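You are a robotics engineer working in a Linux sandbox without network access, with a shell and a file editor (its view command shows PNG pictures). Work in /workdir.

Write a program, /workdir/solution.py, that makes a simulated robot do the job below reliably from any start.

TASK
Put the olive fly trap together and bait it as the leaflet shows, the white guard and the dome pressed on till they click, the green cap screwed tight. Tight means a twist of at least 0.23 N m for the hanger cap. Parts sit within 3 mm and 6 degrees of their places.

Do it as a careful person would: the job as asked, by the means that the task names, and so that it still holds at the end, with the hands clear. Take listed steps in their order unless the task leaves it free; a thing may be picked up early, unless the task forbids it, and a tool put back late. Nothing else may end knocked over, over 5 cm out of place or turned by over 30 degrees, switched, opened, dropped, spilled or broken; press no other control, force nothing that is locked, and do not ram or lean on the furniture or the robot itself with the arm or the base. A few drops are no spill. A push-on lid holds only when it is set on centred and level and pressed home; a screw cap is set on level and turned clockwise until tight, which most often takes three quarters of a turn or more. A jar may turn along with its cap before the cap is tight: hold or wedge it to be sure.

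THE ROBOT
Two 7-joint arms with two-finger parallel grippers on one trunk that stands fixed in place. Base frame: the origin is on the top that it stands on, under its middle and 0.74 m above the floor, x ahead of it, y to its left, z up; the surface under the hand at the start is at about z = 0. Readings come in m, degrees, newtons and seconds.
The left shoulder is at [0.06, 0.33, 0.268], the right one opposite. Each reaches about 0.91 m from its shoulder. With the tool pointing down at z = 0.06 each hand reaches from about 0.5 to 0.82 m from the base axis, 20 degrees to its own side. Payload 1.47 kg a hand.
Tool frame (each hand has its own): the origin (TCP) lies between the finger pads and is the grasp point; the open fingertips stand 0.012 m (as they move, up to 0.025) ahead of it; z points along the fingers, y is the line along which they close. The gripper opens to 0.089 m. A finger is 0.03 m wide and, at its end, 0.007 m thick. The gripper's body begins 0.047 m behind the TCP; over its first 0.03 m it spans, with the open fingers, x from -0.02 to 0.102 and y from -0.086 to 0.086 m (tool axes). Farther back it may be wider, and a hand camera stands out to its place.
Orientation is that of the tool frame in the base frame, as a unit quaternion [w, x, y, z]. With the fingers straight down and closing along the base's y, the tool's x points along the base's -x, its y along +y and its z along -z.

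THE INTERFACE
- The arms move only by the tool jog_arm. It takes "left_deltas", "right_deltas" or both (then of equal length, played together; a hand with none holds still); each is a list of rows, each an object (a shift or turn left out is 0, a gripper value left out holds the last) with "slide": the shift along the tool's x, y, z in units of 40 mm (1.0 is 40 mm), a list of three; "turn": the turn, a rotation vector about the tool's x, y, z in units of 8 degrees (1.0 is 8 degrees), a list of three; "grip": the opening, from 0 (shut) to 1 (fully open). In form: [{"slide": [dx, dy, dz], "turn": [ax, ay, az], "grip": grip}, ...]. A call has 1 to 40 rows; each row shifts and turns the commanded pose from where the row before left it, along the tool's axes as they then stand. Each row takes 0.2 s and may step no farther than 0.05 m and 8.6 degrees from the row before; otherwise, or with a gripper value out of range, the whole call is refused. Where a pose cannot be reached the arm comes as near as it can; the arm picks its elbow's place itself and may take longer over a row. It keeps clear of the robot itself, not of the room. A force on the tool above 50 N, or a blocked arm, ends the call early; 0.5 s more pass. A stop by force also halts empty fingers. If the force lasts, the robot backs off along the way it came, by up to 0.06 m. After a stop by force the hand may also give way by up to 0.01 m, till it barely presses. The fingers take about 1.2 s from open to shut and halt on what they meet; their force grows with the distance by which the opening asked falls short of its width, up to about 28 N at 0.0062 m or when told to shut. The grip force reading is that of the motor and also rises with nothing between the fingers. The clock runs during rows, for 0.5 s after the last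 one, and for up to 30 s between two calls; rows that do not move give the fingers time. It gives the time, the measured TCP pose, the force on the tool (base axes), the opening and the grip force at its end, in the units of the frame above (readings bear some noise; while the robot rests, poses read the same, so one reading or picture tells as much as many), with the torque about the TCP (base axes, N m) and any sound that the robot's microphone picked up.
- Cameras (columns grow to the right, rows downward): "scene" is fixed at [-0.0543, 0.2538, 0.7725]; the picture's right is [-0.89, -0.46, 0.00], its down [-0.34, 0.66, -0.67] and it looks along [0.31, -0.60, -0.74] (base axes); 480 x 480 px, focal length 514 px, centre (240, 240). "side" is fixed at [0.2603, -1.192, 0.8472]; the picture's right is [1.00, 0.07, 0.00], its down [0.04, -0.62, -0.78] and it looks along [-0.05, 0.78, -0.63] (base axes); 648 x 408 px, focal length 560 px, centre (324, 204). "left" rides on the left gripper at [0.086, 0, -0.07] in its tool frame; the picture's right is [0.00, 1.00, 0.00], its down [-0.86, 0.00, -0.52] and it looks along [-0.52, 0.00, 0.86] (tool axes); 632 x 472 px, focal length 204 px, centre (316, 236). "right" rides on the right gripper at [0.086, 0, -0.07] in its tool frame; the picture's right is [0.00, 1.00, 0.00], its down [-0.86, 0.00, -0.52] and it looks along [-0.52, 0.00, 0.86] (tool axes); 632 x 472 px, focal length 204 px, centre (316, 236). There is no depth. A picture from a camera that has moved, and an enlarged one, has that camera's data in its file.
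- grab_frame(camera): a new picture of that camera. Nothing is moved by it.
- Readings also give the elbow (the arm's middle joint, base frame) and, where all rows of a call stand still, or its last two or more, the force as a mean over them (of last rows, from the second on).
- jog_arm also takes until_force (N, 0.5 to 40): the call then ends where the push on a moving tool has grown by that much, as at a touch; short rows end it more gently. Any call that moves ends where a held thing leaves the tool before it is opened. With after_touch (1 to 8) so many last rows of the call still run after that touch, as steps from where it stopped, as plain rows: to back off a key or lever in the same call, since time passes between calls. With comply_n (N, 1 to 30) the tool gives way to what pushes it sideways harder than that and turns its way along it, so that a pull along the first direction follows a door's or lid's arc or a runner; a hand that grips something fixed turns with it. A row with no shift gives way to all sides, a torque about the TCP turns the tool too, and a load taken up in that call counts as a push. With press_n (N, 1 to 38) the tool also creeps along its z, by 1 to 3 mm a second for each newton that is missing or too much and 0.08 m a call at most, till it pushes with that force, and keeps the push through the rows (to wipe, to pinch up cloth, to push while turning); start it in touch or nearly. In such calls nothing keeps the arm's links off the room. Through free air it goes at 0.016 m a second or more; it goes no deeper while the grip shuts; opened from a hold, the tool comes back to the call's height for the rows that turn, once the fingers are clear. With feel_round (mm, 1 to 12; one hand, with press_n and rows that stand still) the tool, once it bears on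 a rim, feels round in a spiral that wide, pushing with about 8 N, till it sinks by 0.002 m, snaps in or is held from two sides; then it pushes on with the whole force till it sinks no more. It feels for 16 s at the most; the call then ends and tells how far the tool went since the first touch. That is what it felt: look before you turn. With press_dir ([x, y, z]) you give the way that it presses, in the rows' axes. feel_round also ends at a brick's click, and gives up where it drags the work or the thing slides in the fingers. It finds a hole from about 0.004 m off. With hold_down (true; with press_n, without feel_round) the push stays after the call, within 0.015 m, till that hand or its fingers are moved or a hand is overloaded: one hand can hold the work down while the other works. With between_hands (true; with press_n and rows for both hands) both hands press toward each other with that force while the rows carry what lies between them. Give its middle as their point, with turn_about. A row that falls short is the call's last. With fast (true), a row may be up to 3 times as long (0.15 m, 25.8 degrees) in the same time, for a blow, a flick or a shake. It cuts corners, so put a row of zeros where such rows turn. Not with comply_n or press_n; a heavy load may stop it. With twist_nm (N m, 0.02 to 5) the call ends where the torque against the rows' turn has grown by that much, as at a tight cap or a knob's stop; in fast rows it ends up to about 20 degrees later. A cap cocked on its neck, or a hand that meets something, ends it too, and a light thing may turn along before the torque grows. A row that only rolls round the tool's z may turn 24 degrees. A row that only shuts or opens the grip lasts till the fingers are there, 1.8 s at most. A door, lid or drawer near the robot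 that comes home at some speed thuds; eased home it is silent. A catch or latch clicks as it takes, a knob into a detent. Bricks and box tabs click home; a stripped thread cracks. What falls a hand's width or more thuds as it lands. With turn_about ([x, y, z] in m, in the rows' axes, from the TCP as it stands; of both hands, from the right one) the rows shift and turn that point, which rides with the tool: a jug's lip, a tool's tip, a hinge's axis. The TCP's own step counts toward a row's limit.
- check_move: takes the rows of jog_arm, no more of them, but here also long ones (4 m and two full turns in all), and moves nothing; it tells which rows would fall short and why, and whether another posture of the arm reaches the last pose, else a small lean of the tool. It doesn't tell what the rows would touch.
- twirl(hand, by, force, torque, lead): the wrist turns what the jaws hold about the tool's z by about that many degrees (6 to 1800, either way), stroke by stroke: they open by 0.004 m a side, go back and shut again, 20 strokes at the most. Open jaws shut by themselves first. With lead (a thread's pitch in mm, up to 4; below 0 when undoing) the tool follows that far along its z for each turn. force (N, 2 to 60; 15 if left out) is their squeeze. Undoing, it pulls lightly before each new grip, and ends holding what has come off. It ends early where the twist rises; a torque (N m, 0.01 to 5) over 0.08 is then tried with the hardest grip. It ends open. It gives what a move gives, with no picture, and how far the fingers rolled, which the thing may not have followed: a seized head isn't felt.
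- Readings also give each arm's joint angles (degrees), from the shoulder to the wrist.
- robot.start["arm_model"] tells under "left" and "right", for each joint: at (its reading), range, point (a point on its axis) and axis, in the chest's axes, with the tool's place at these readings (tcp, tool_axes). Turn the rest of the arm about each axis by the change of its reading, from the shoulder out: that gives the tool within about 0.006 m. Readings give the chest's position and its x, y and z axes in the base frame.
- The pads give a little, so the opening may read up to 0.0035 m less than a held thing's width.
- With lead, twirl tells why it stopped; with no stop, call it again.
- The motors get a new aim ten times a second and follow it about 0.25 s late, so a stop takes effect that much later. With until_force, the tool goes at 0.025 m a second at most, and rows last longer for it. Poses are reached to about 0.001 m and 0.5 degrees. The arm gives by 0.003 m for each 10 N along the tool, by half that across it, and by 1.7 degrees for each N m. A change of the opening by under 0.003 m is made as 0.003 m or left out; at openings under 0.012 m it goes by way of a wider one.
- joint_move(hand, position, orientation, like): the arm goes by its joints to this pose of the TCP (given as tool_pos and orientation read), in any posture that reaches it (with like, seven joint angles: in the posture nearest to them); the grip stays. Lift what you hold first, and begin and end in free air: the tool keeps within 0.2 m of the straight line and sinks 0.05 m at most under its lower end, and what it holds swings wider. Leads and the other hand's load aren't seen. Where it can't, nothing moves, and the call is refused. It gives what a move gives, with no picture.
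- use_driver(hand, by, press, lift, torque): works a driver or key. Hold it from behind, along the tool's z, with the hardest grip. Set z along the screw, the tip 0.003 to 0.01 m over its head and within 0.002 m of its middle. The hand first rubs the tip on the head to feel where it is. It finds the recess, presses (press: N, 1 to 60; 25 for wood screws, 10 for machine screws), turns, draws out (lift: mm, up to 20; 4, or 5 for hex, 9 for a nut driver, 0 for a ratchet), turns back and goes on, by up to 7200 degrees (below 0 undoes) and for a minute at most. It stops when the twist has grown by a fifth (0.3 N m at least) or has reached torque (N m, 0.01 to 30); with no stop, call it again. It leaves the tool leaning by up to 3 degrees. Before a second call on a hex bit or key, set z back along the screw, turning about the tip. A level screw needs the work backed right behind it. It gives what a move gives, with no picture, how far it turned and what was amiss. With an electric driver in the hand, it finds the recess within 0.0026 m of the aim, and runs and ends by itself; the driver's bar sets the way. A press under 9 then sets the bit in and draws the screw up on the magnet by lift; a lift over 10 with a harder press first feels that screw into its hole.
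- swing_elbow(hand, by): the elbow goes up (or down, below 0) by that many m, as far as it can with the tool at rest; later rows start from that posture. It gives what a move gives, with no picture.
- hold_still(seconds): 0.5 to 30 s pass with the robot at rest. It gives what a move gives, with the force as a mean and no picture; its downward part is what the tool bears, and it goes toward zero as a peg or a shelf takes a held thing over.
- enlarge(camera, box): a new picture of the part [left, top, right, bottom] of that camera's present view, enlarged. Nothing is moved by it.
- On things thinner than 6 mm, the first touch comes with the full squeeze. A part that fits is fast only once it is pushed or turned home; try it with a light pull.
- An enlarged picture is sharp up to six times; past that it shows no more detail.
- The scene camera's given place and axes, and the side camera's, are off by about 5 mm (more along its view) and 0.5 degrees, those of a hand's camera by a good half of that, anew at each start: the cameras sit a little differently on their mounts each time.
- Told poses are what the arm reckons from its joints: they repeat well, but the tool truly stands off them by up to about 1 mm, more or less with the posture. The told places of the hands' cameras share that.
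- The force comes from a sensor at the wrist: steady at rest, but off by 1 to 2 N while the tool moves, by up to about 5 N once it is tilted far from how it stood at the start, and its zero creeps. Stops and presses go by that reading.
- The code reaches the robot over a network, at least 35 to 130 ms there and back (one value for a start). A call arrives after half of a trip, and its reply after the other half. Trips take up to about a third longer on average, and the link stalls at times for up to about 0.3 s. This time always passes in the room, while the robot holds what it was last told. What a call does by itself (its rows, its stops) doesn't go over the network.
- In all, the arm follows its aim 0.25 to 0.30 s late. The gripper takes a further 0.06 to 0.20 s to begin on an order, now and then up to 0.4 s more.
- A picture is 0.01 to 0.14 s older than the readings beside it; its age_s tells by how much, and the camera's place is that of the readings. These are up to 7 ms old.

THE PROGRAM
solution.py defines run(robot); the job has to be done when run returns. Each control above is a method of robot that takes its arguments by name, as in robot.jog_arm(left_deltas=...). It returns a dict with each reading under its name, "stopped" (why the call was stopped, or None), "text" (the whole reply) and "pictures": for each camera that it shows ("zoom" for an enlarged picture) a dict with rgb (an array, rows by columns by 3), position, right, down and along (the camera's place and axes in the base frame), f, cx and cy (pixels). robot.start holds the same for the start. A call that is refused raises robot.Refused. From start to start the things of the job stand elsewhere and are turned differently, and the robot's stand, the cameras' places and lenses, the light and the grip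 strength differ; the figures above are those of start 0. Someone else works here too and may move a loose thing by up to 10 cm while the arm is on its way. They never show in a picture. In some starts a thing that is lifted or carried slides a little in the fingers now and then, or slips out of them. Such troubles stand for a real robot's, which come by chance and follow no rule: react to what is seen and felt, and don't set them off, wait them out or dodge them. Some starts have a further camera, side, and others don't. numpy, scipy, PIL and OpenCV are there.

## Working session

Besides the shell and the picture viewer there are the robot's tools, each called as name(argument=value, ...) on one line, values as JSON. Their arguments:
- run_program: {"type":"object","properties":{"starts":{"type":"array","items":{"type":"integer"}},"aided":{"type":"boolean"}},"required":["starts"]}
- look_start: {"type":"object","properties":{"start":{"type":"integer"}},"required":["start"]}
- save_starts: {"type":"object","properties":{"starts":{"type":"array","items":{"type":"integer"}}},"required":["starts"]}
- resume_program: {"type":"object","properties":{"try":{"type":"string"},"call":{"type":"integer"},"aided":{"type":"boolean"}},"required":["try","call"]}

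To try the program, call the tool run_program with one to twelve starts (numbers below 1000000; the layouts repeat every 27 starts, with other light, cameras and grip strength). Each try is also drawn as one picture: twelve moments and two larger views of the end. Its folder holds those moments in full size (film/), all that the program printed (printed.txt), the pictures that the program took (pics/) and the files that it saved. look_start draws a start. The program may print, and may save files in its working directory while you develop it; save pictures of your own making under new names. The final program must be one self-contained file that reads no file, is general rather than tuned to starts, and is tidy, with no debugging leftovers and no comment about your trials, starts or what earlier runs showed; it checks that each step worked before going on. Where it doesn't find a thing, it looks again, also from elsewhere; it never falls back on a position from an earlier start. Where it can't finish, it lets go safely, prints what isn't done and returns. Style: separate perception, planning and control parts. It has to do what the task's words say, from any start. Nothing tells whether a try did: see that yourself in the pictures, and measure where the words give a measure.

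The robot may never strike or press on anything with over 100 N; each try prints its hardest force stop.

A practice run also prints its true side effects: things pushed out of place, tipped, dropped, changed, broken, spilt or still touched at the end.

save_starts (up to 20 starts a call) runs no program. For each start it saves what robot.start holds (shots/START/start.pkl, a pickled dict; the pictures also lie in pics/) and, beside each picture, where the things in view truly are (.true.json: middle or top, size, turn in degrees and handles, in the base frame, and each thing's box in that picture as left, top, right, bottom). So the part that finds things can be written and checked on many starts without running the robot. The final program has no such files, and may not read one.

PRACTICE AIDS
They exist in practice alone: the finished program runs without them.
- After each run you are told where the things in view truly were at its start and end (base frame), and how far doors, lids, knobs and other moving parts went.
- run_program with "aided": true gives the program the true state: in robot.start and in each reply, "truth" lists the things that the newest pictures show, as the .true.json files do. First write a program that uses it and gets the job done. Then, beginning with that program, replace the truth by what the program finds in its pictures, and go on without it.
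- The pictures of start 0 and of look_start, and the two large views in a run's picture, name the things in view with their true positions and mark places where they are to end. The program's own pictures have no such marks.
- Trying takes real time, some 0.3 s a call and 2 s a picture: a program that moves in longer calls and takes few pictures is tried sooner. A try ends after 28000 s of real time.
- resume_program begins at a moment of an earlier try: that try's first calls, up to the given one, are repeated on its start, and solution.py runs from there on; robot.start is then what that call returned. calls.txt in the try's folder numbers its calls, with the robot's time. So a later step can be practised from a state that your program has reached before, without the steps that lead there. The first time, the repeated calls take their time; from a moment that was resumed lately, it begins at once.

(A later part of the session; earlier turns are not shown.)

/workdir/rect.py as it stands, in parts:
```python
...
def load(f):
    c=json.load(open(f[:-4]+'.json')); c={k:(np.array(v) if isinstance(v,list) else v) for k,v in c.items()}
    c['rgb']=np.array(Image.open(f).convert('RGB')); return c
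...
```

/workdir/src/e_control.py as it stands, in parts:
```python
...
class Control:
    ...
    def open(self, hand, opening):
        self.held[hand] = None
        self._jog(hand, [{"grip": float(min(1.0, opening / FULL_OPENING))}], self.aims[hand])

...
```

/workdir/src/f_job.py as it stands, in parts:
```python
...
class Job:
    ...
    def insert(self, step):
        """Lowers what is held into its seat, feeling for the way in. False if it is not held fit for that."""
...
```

```bash
cd /workdir; grep -n -B8 -A4 "passed its limit" runs/023_start0/printed.txt | cut -c1-220 | head -40; echo; grep -n -B8 -A14 "passed its limit" runs/023_start4/printed.txt | cut -c1-220 | head -60; python - <<'E'
import pickle
for s in (8,9):
    d=pickle.load(open(f'runs/023_start{s}/log.pkl','rb'))
    print(s,[ (t['name'],t['centre']) for t in d['start']['truth'] if 'box' in t['name'] or 'leaf' in t['name']])
    for l in d['log'][:6]: print([t['name'] for t in l['truth'] if 'box' in t['name'] or 'leaf' in t['name']])
E
```

```text
186-   327.4 r lift_to<back_off<set_down    p[342.9, -571.8, 200.1] y-210 l-56 w61.9 F[0.9, 0.5, -0.7] Tz-0.11 q3 -4 q7 -144  
187-   332.3 r leap<choose_grasp<pick       p[396.5, -605.1, 200.1] y  90 l  0 w61.9 F[0.0, 0.8, 0.0] Tz0.00 q3 4 q7 51  
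188-   333.3 r open<pick                    p[396.6, -605.1, 199.9] y  90 l  0 w68.0 F[0.0, 0.6, 0.0] Tz0.00 q3 4 q7 51  
189-   334.1 r pick                         p[396.6, -605.1, 200.0] y  90 l  0 w68.0 F[0.1, 0.7, 0.2] Tz0.00 q3 4 q7 51  
190-   335.9 r pick                         p[396.4, -604.1, 93.8] y  90 l -0 w68.0 F[0.0, 0.6, 0.1] Tz0.01 q3 4 q7 51  
191-   336.8 r pick                         p[396.3, -603.7, 89.2] y  90 l  0 w68.0 F[0.1, 0.5, 0.1] Tz0.00 q3 4 q7 52  
192-   340.2 r feel_down<pick               p[396.0, -604.4, 34.3] y  90 l  0 w68.0 F[0.3, 0.6, 0.1] Tz0.00 q3 -1 q7 50  
193-   342.2 r shut<pick                    p[395.9, -604.4, 34.3] y  90 l  0 w50.0 F[0.2, 0.5, 0.2] Tz0.01 q3 -1 q7 50  
194:   344.8 r reach<line_up<insert         p[429.3, -486.6, 46.5] y-251 l -0 w50.0 F[0.3, 0.7, -0.3] Tz0.00 q3 6 q7 49 stopped in row 8 (right hand): the force on the tool passed its limit at 50 N (the reading 
195:hanger cap: the arm stopped in row 8 (right hand): the force on the tool passed its limit at 50 N (the readings are from after the stop); the commanded pose is now the measured one
196-   345.5 r regain                       p[429.3, -487.9, 62.4] y-251 l -0 w50.0 F[0.0, 0.4, -0.2] Tz-0.01 q3 6 q7 49  
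197-   348.6 r reach<line_up<insert         p[386.6, -267.1, 91.4] y-211 l -0 w30.4 F[0.2, 0.5, 0.2] Tz-0.01 q3 20 q7 37 stopped in row 12 (right hand): the held thing left the tool; the commanded pose is now th 
198-hanger cap: it slipped out of the fingers
199-   350.3 r back_off<regain              p[386.4, -267.0, 161.9] y-211 l -0 w0.0 F[0.1, 0.5, 0.0] Tz-0.01 q3 18 q7 35  

155-   276.4 r leap<choose_grasp<pick       p[365.8, -486.9, 200.0] y  17 l 34 w28.1 F[1.1, -0.3, 0.0] Tz0.04 q3 -0 q7 94  
156-   277.8 r open<pick                    p[366.3, -486.5, 199.7] y  17 l 34 w68.0 F[1.1, -0.1, -0.1] Tz0.02 q3 -0 q7 94  
157-   278.6 r pick                         p[366.3, -486.5, 199.7] y  17 l 34 w68.0 F[1.2, -0.1, 0.0] Tz0.03 q3 -0 q7 94  
158-   280.2 r pick                         p[366.5, -486.5, 97.4] y  17 l 34 w68.0 F[1.0, -0.2, 0.1] Tz0.03 q3 -7 q7 67  
159-   281.1 r pick                         p[366.5, -486.2, 92.4] y  17 l 34 w68.0 F[1.0, -0.3, 0.2] Tz0.03 q3 -7 q7 65  
160-   284.9 r feel_down<pick               p[367.0, -486.2, 31.1] y  17 l 34 w68.0 F[0.8, -0.3, 0.3] Tz0.03 q3 -9 q7 39  
161-   285.8 r pick                         p[366.9, -486.1, 31.1] y  17 l 34 w68.0 F[0.8, -0.2, 0.2] Tz0.01 q3 -9 q7 39  
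162-   287.7 r shut<pick                    p[366.8, -486.0, 31.2] y  17 l 34 w50.2 F[0.7, -0.3, 0.5] Tz0.02 q3 -9 q7 40  
163:   291.1 r set_down                     p[364.9, -484.8, 28.3] y  17 l 34 w50.2 F[0.9, 0.1, 0.7] Tz0.00 q3 -66 q7 42 stopped in row 3 (right hand): the force on the tool passed its limit at 70 N (the reading 
164:hanger cap: the arm stopped in row 3 (right hand): the force on the tool passed its limit at 70 N (the readings are from after the stop); the commanded pose is now the measured one
165-   291.8 r regain                       p[365.2, -485.2, 42.4] y  17 l 34 w50.2 F[1.1, -0.2, -0.4] Tz0.03 q3 -66 q7 48  
166-   298.2 r set_down                     p[454.0, -551.9, 46.3] y-210 l-56 w50.2 F[-0.9, 0.9, 1.3] Tz-0.15 q3 -67 q7 74  
167-   in hand hanger cap [-3.1 -0.1 -2.6] tilt 1 expected 0.2
168-   299.1 r set_down                     p[454.4, -551.7, 45.7] y-210 l-56 w50.2 F[0.2, 0.4, 1.1] Tz-0.20 q3 -66 q7 74  
169-   301.5 r feel_down<set_down           p[454.2, -551.8, 33.7] y-210 l-56 w50.2 F[1.1, 0.6, 1.7] Tz-0.23 q3 -64 q7 74 stopped in row 9 (right hand): the force on the tool changed by as much as was asked; the  
170-   302.6 r open<let_go<set_down         p[453.8, -552.0, 33.5] y-210 l-56 w62.0 F[-0.1, -0.3, 0.4] Tz-0.24 q3 -64 q7 74  
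171-   304.3 r back_off<set_down            p[403.7, -522.5, 73.1] y-210 l-56 w62.0 F[1.2, 0.4, 0.9] Tz-0.24 q3 -69 q7 72  
172-   306.8 r lift_to<back_off<set_down    p[404.6, -522.8, 200.1] y-210 l-56 w62.0 F[1.1, 0.3, 0.8] Tz-0.23 q3 -111 q7 80  
173-   309.3 r leap<choose_grasp<pick       p[347.9, -492.5, 350.5] y-209 l -0 w62.0 F[0.3, 0.2, 0.0] Tz0.01 q3 -110 q7 138  
174-   315.7 r leap<choose_grasp<pick       p[347.4, -490.8, 350.0] y-209 l  0 w62.0 F[0.4, 0.0, -0.1] Tz0.00 q3 0 q7 0  
175-   317.7 r leap<choose_grasp<pick       p[456.0, -552.7, 199.4] y-270 l -0 w62.0 F[0.2, 0.3, 0.2] Tz0.00 q3 2 q7 61  
176-   318.7 r open<pick                    p[456.1, -552.6, 199.4] y  90 l -0 w68.0 F[0.5, 0.4, 0.2] Tz0.01 q3 2 q7 61  
177-   319.5 r pick                         p[456.1, -552.6, 199.4] y  90 l -0 w68.0 F[0.5, 0.2, 0.1] Tz0.01 q3 2 q7 61  
178-   321.2 r pick                         p[455.9, -552.2, 93.8] y  90 l -0 w68.0 F[0.5, 0.3, 0.6] Tz0.02 q3 1 q7 61  
8 [('fly trap leaflet', [0.597, -0.274, 0.133]), ('left harvest box', [0.59, 0.19, 0.038]), ('right harvest box', [0.59, -0.69, 0.038])]
[]
['left harvest box']
[]
[]
['fly trap leaflet']
[]
9 [('fly trap leaflet', [0.524, -0.256, 0.133]), ('right harvest box', [0.54, -0.69, 0.038]), ('left harvest box', [0.54, 0.19, 0.038])]
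[]
['left harvest box']
['left harvest box']
[]
['fly trap leaflet']
['fly trap leaflet']
```

View /workdir/runs/023_start9/film.png

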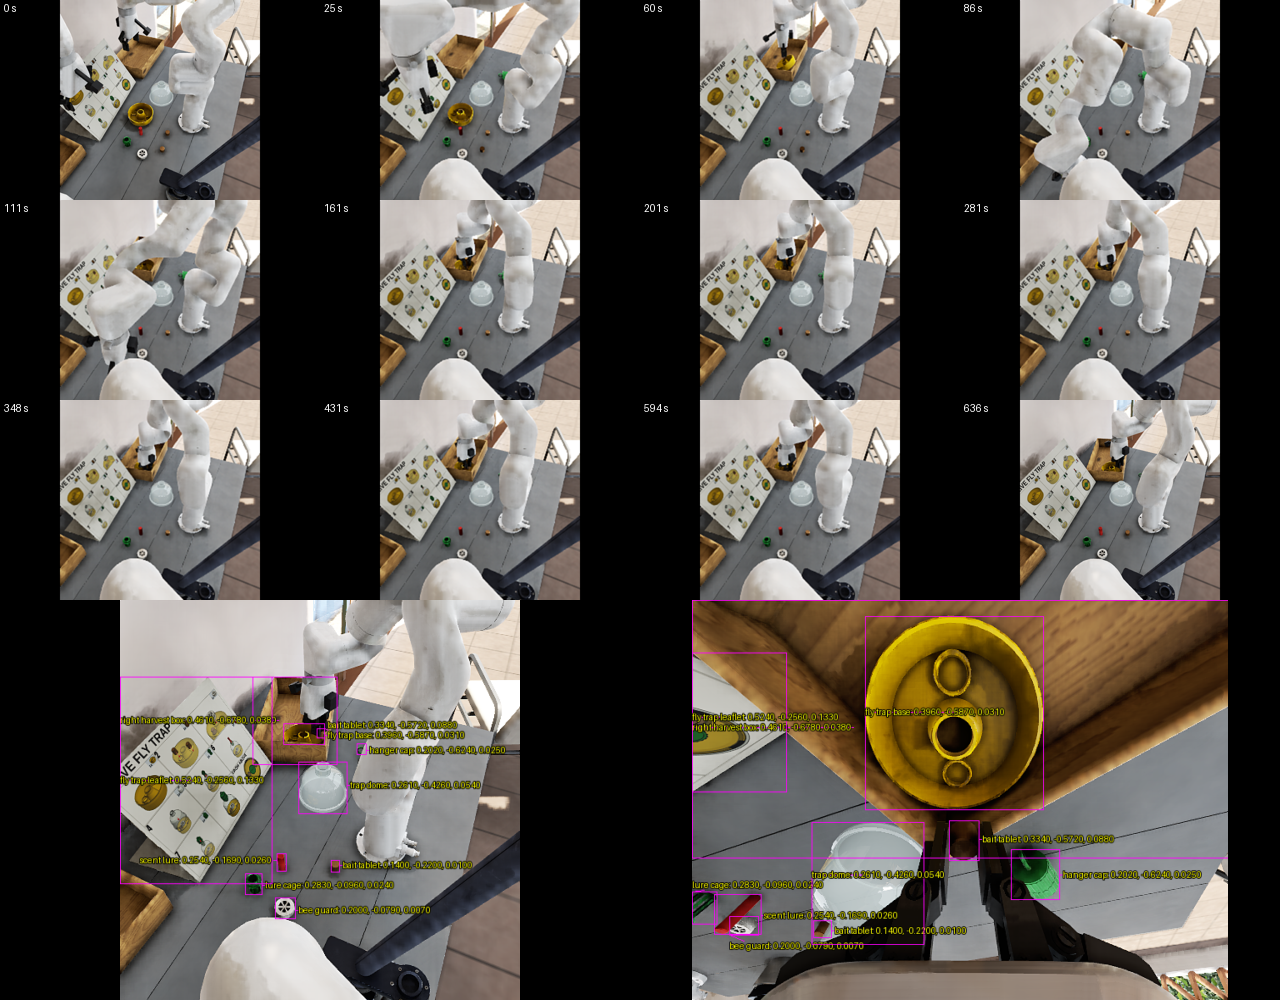

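```bash
cd /workdir; cat > dev/data.py <<'E'
import pickle,cv2,numpy as np,glob
def load(run):
    d=pickle.load(open(f'/workdir/runs/{run}/log.pkl','rb'))
    return d
def rgb(l): return cv2.imdecode(l['pic']['png'],1)
def save(name,ims,cols=2,w=None):
    ims=[im if im.ndim==3 else np.dstack([im]*3) for im in ims]
    if w: ims=[cv2.resize(im,(w,int(im.shape[0]*w/im.shape[1])),interpolation=cv2.INTER_AREA) for im in ims]
    H=max(i.shape[0] for i in ims); W=max(i.shape[1] for i in ims); rows=(len(ims)+cols-1)//cols
    o=np.zeros((H*rows,W*cols,3),np.uint8)
    for k,i in enumerate(ims): o[k//cols*H:k//cols*H+i.shape[0],k%cols*W:k%cols*W+i.shape[1]]=i
    cv2.imwrite('/workdir/v/'+name,o[...,::-1])
E
python - <<'E'
import sys; sys.path.insert(0,'dev')
from data import *
d=load('023_start9')
print([ (i,l['tag'],l['hand']) for i,l in enumerate(d['log'][:30])])
print({k:v for k,v in d['log'][0]['pic'].items() if k!='png'})
print({k:v for k,v in d['log'][7]['pic'].items() if k!='png'}, rgb(d['log'][7]).shape)
for t in d['start']['truth']: print(t)
save('a.png',[rgb(l) for l in d['log'][:6]],3,632)
E
```

```text
[(0, 'survey', 'left'), (1, 'survey', 'left'), (2, 'survey', 'left'), (3, 'survey', 'right'), (4, 'survey', 'right'), (5, 'survey', 'right'), (6, 'glance', 'right'), (7, 'watch', 'right'), (8, 'watch', 'right'), (9, 'grip', 'right'), (10, 'held', 'right'), (11, 'glance', 'right'), (12, 'watch', 'right'), (13, 'watch', 'right'), (14, 'grip', 'right'), (15, 'held', 'right'), (16, 'trap', 'right'), (17, 'trap', 'right'), (18, 'trap', 'right'), (19, 'glance', 'right'), (20, 'watch', 'right'), (21, 'watch', 'right'), (22, 'grip', 'right'), (23, 'held', 'right'), (24, 'trap', 'right'), (25, 'held', 'right'), (26, 'trap', 'right'), (27, 'held', 'right'), (28, 'trap', 'right'),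 (29, 'held', 'right')]
{'position': array([0.1837, 0.6746, 0.4191]), 'right': array([ 0.9386, -0.3452,  0.0015]), 'down': array([-0.2958, -0.8022,  0.5187]), 'along': array([-0.1778, -0.4872, -0.855 ]), 'f': 203.9, 'cx': 316.0, 'cy': 236.0, 'age_s': 0.038}
{'position': array([ 0.3489, -0.176 ,  0.1644]), 'right': array([ 0.8649, -0.5019,  0.0018]), 'down': array([-0.431 , -0.7407,  0.5154]), 'along': array([-0.2573, -0.4465, -0.857 ]), 'f': 456.1, 'cx': 316.0, 'cy': 212.5, 'age_s': 0.02} (472, 632, 3)
{'name': 'fly trap base', 'centre': [0.302, -0.26, 0.021], 'size': [0.126, 0.126, 0.042], 'yaw': 179.0, 'tilt': 0, 'foot_top_z': [0.0, 0.042]}
{'name': 'bait tablet', 'centre': [0.129, -0.133, 0.01], 'size': [0.021, 0.021, 0.02], 'yaw': -98.0, 'tilt': 0, 'foot_top_z': [0.0, 0.02]}
{'name': 'bait tablet', 'centre': [0.14, -0.22, 0.01], 'size': [0.021, 0.021, 0.02], 'yaw': -49.0, 'tilt': 0, 'foot_top_z': [0.0, 0.02]}
{'name': 'lure cage', 'centre': [0.283, -0.096, 0.024], 'size': [0.036, 0.036, 0.047], 'yaw': -121.0, 'tilt': 0, 'foot_top_z': [0.0, 0.047]}
{'name': 'scent lure', 'centre': [0.254, -0.169, 0.026], 'size': [0.016, 0.016, 0.052], 'yaw': 94.0, 'tilt': 0, 'foot_top_z': [0.0, 0.052]}
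{'name': 'bee guard', 'centre': [0.2, -0.079, 0.007], 'size': [0.042, 0.042, 0.014], 'yaw': -66.0, 'tilt': 0, 'foot_top_z': [0.0, 0.014]}
{'name': 'trap dome', 'centre': [0.261, -0.426, 0.054], 'size': [0.136, 0.136, 0.108], 'yaw': -4.0, 'tilt': 0, 'foot_top_z': [0.0, 0.108]}
{'name': 'hanger cap', 'centre': [0.202, -0.624, 0.025], 'size': [0.05, 0.05, 0.065], 'yaw': 16.0, 'tilt': 90, 'foot_top_z': [0.0, 0.05]}
{'name': 'fly trap leaflet', 'centre': [0.524, -0.256, 0.133], 'size': [0.42, 0.193, 0.265], 'yaw': -84.0, 'tilt': 0, 'foot_top_z': [0.0, 0.265]}
{'name': 'right harvest box', 'centre': [0.54, -0.69, 0.038], 'size': [0.36, 0.22, 0.075], 'yaw': -88.0, 'tilt': 0, 'foot_top_z': [0.0, 0.075]}
{'name': 'left harvest box', 'centre': [0.54, 0.19, 0.038], 'size': [0.36, 0.22, 0.075], 'yaw': -92.0, 'tilt': 0, 'foot_top_z': [0.0, 0.075]}
```

View /workdir/v/a.png

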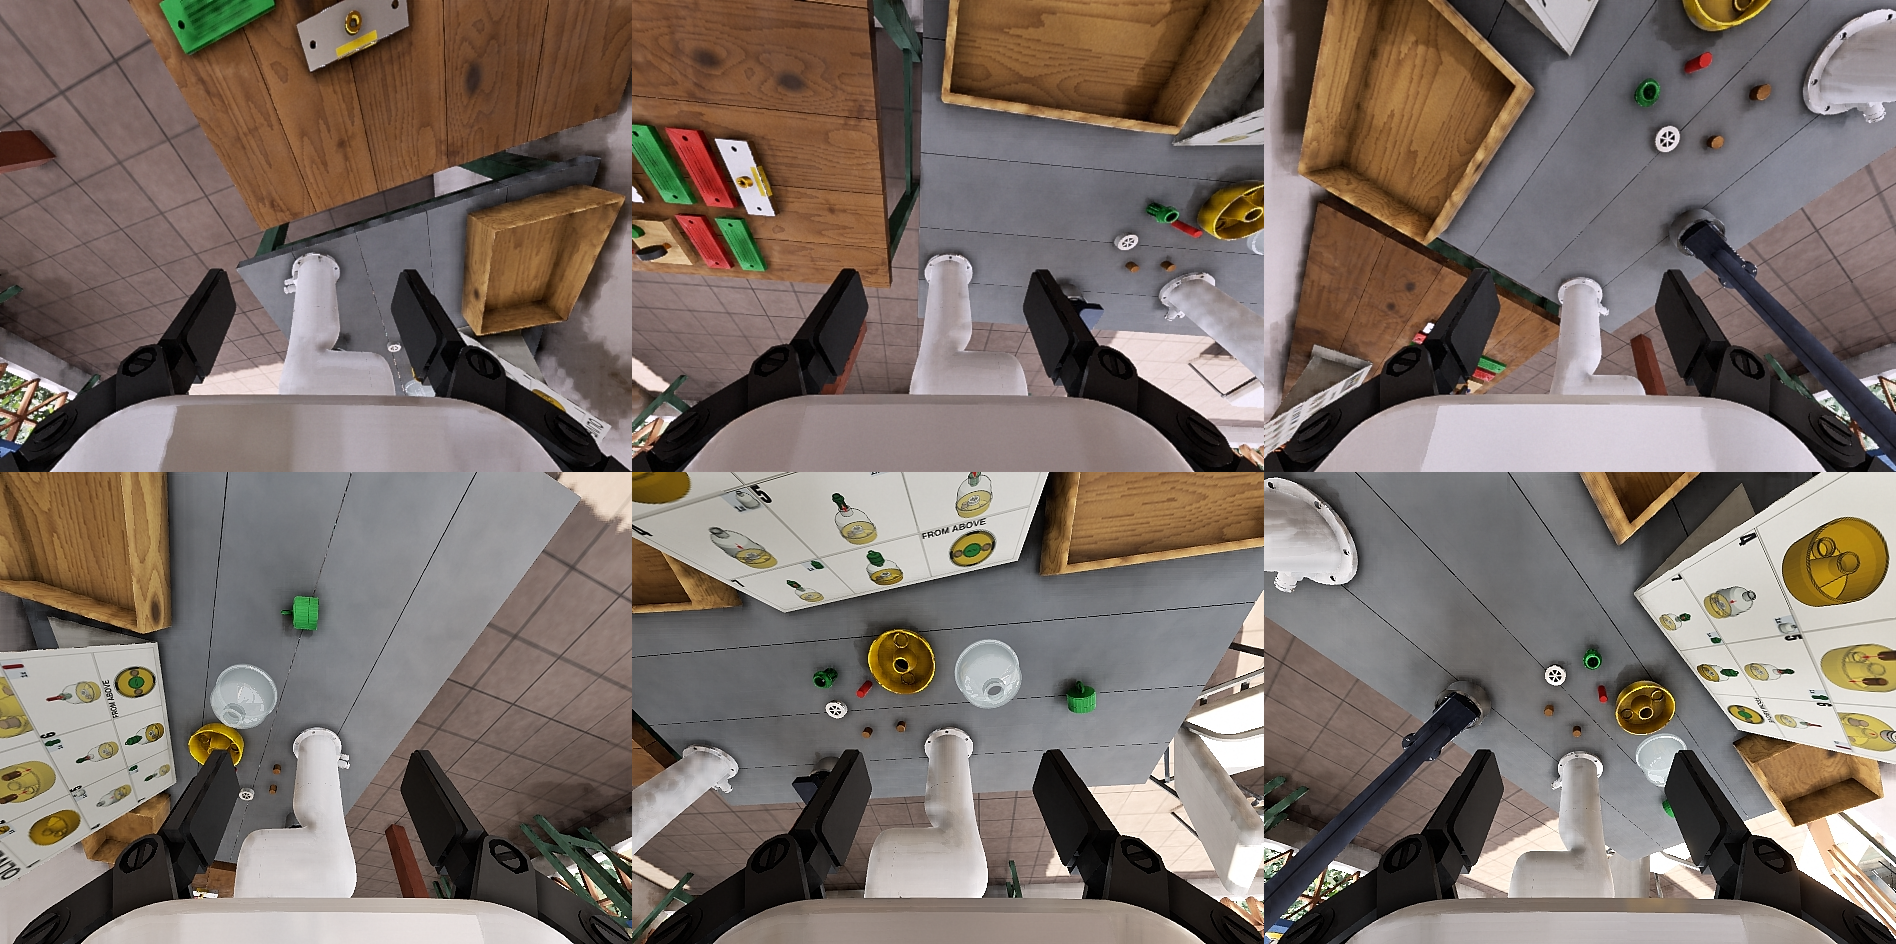

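```bash
cd /workdir; python - <<'E'
import sys; sys.path.insert(0,'dev')
from data import *
d=load('023_start5')
print([ (i,l['tag'],l['hand'][0]) for i,l in enumerate(d['log'])])
L=[l for l in d['log'] if l['tag'] not in('survey','glance')]
def lab(l,i):
    im=rgb(l).copy(); cv2.putText(im,f"{i} {l['tag']}",(5,30),0,1,(255,0,255),2); return im
idx=[i for i,l in enumerate(d['log']) if l['tag'] not in('survey','glance')]
save('a.png',[lab(d['log'][i],i) for i in idx[:30]],6,320)
save('b.png',[lab(d['log'][i],i) for i in idx[30:66]],6,320)
E
```

```text
[(0, 'survey', 'l'), (1, 'survey', 'l'), (2, 'survey', 'l'), (3, 'survey', 'r'), (4, 'survey', 'r'), (5, 'survey', 'r'), (6, 'trap', 'r'), (7, 'trap', 'r'), (8, 'trap', 'r'), (9, 'glance', 'r'), (10, 'watch', 'r'), (11, 'watch', 'r'), (12, 'grip', 'r'), (13, 'held', 'r'), (14, 'trap', 'r'), (15, 'sits', 'r'), (16, 'trap', 'l'), (17, 'trap', 'l'), (18, 'trap', 'l'), (19, 'glance', 'l'), (20, 'watch', 'l'), (21, 'watch', 'l'), (22, 'grip', 'l'), (23, 'held', 'l'), (24, 'trap', 'l'), (25, 'sits', 'l'), (26, 'glance', 'l'), (27, 'watch', 'l'), (28, 'watch', 'l'), (29, 'grip', 'l'), (30, 'held', 'l'), (31, 'trap', 'l'), (32, 'sits', 'l'), (33, 'glance', 'l'), (34, 'watch', 'l'), (35, 'watch', 'l'), (36, 'grip', 'l'), (37, 'held', 'l'), (38, 'trap', 'l'), (39, 'sits', 'l'), (40, 'glance', 'l'), (41, 'watch', 'l'), (42, 'glance', 'l'), (43, 'glance', 'l'), (44, 'watch', 'l'), (45, 'watch', 'l'), (46, 'grip', 'l'), (47, 'held', 'l'), (48, 'trap', 'l'), (49, 'sits', 'l'), (50, 'glance', 'r'), (51, 'watch', 'r'), (52, 'watch', 'r'), (53, 'grip', 'r'), (54, 'held', 'r'), (55, 'trap', 'r'), (56, 'sits', 'r'), (57, 'glance', 'r'), (58, 'watch', 'r'), (59, 'watch', 'r'), (60, 'grip', 'r'), (61, 'held', 'r'), (62, 'glance', 'r'), (63, 'watch',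 'r'), (64, 'watch', 'r'), (65, 'grip', 'r'), (66, 'held', 'r'), (67, 'glance', 'l'), (68, 'watch', 'l'), (69, 'watch', 'l'), (70, 'grip', 'l'), (71, 'held', 'l'), (72, 'trap', 'l'), (73, 'sits', 'l')]
```

View /workdir/v/a.png

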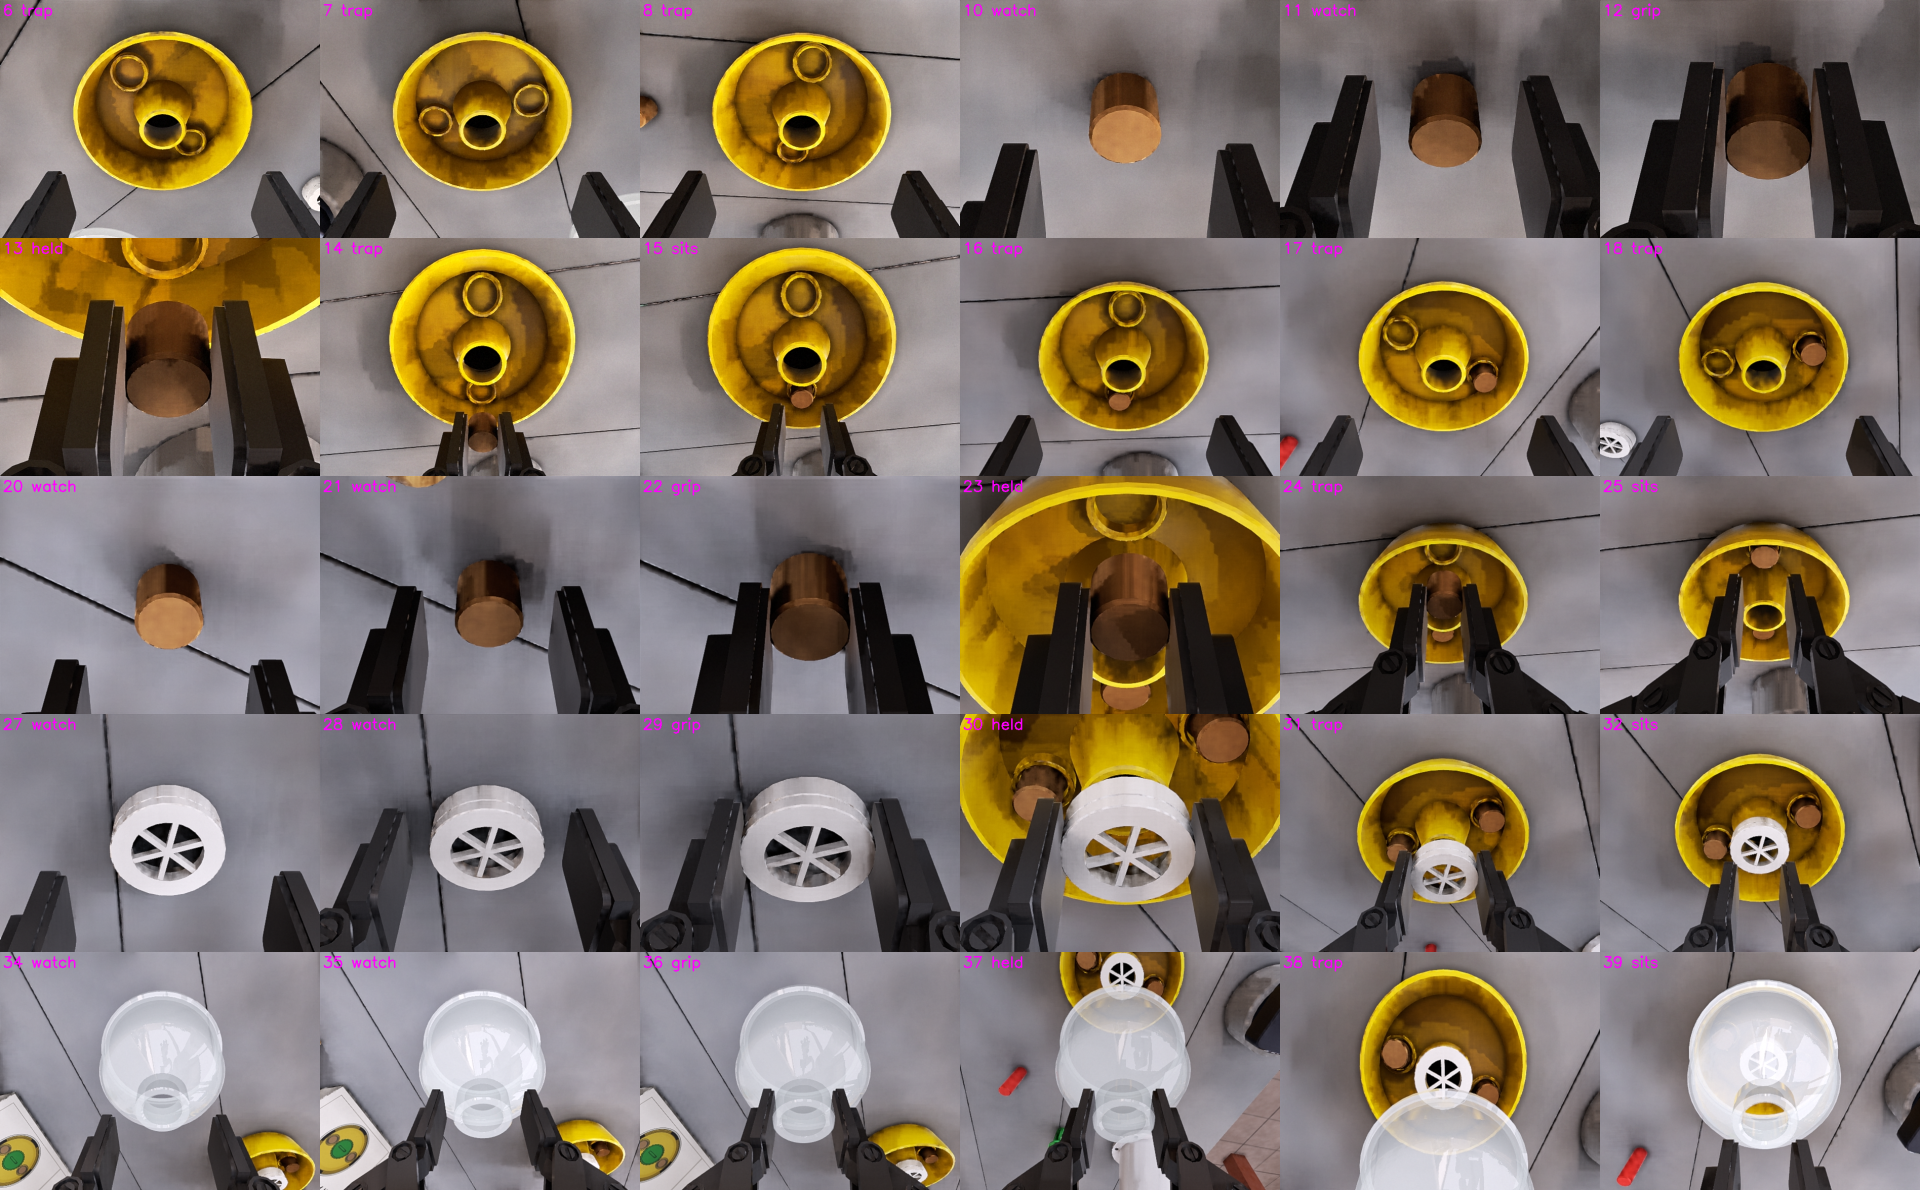

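View /workdir/v/b.png

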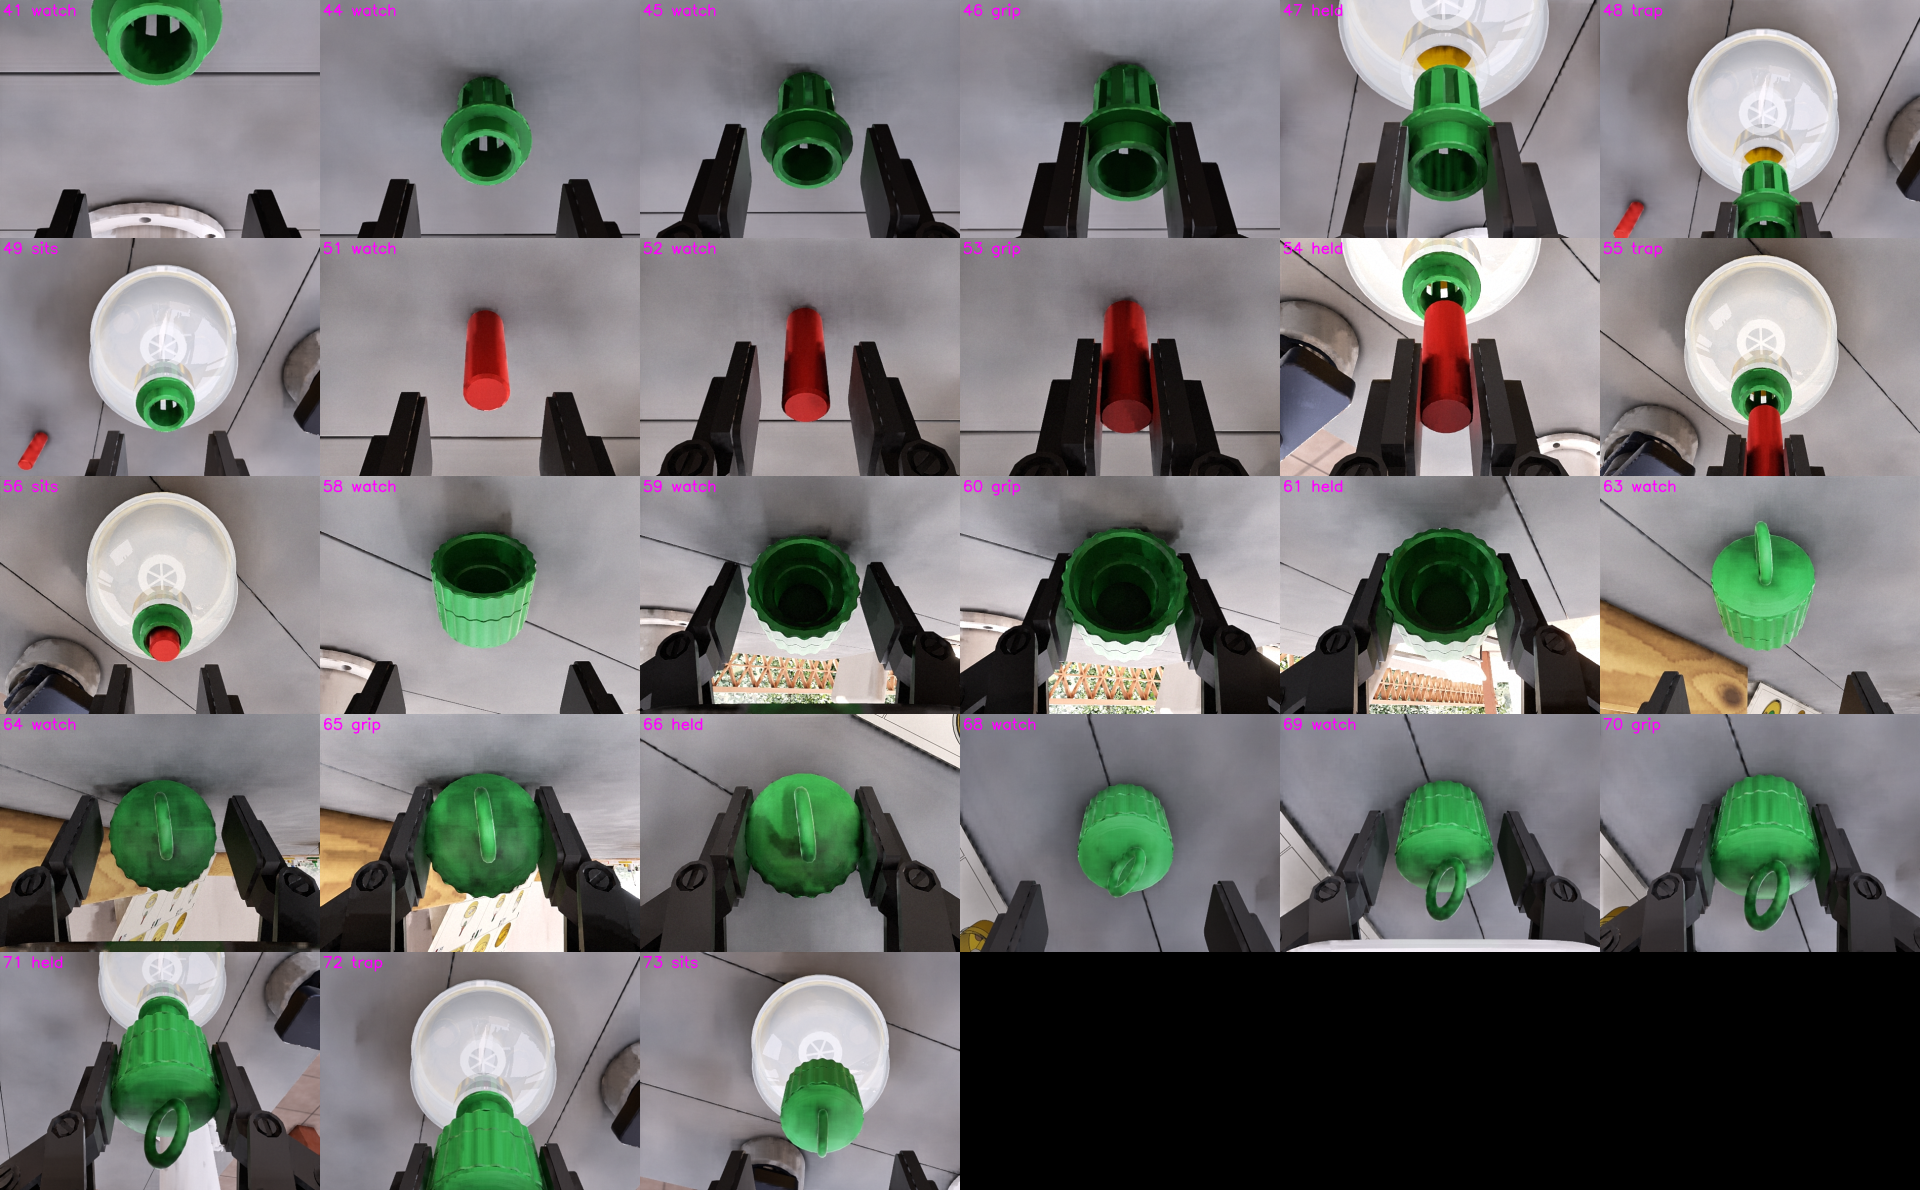

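```bash
cd /workdir; python - <<'E'
import sys; sys.path.insert(0,'dev')
from data import *
import os
runs=sorted(os.path.basename(os.path.dirname(p)) for p in glob.glob('runs/02[13]*/log.pkl'))
ims=[]
for r in runs:
    d=load(r); y=[t for t in d['start']['truth'] if 'leaf' in t['name']]
    y=y[0]['centre'][1] if y else 0
    l=d['log'][5 if y>-0.1 else 4] if y<0.1 else d['log'][2]
    im=rgb(l).copy(); cv2.putText(im,r,(5,460),0,1,(255,0,255),2); ims.append(im)
save('a.png',ims,4,480)
E
ls shots | wc -l; ls shots | tr '\n' ' '
```

```text
14
0 1 10 11 12 13 2 3 4 5 6 7 8 9 
```

View /workdir/v/a.png

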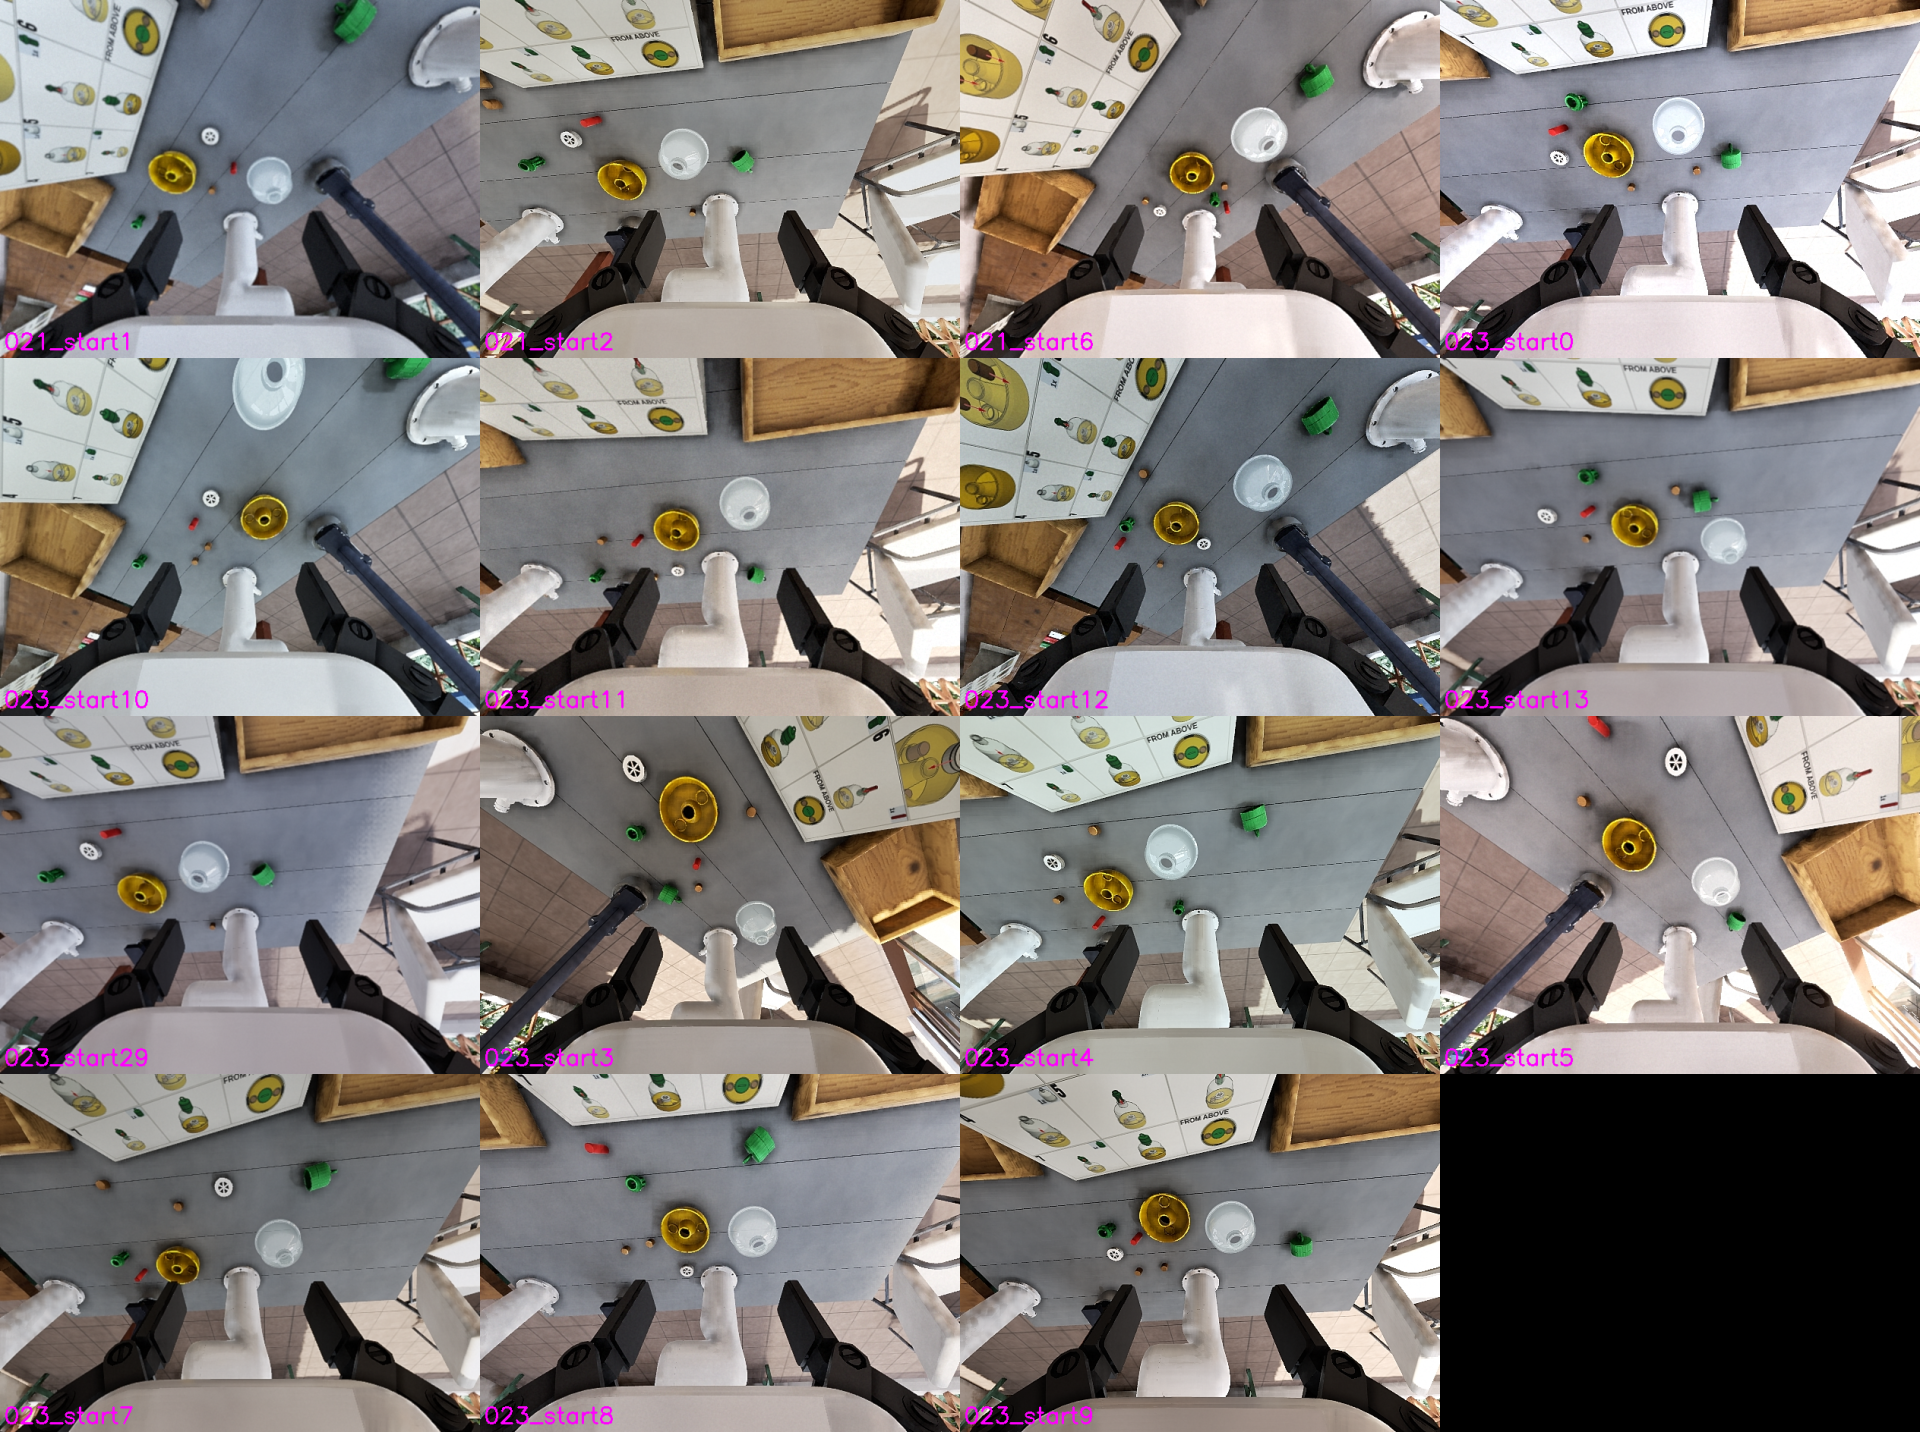

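```bash
cd /workdir; for d in runs/02[13]*/; do echo "== $d"; grep "in hand" $d/printed.txt | python -c "
import sys,re
for l in sys.stdin:
    m=re.search(r'in hand (.*) \[(.*)\] tilt (\S+) expected (\S+)',l); v=[float(x) for x in m[2].split()]
    if max(map(abs,v))>1.3 or abs(float(m[3])-float(m[4]))>2: print('  ',m[1],v,m[3],m[4])
" | uniq | head -9; done
```

```text
== runs/021_start1/
   lure cage [-1.5, 0.4, -0.2] 0 0.2
== runs/021_start2/
   tablet [-6.0, 2.0, 13.1] 0 0.2
   dome [-0.1, 0.2, 5.1] 0 0.2
== runs/021_start6/
   tablet [-1.2, -0.4, 2.6] 0 0.5
   tablet [1.5, -0.8, -1.7] 0 0.1
   lure cage [0.3, -0.6, -1.5] 0 0.2
== runs/023_start0/
   tablet [5.8, 0.4, 14.5] 0 0.2
   tablet [0.0, -0.0, 1.5] 0 0.3
   hanger cap [-1.3, -0.6, -1.7] 0 0.2
== runs/023_start10/
== runs/023_start11/
   bee guard [-0.1, 0.3, 0.0] 3 0.1
   dome [-0.6, -1.0, 4.2] 0 0.1
== runs/023_start12/
   dome [0.1, -0.1, 2.7] 0 0.2
== runs/023_start13/
   base [11.4, -0.9, -12.3] 58 1.1
== runs/023_start29/
   dome [0.6, -0.0, 2.9] 0 0.1
== runs/023_start3/
   tablet [0.1, 0.0, 2.4] 0 0.0
== runs/023_start4/
   hanger cap [-3.1, -0.1, -2.6] 1 0.2
== runs/023_start5/
== runs/023_start7/
   hanger cap [0.7, 0.5, -2.1] 0 0.2
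== runs/023_start8/
== runs/023_start9/
   base [1.2, -0.2, -21.7] 47 1.0
```

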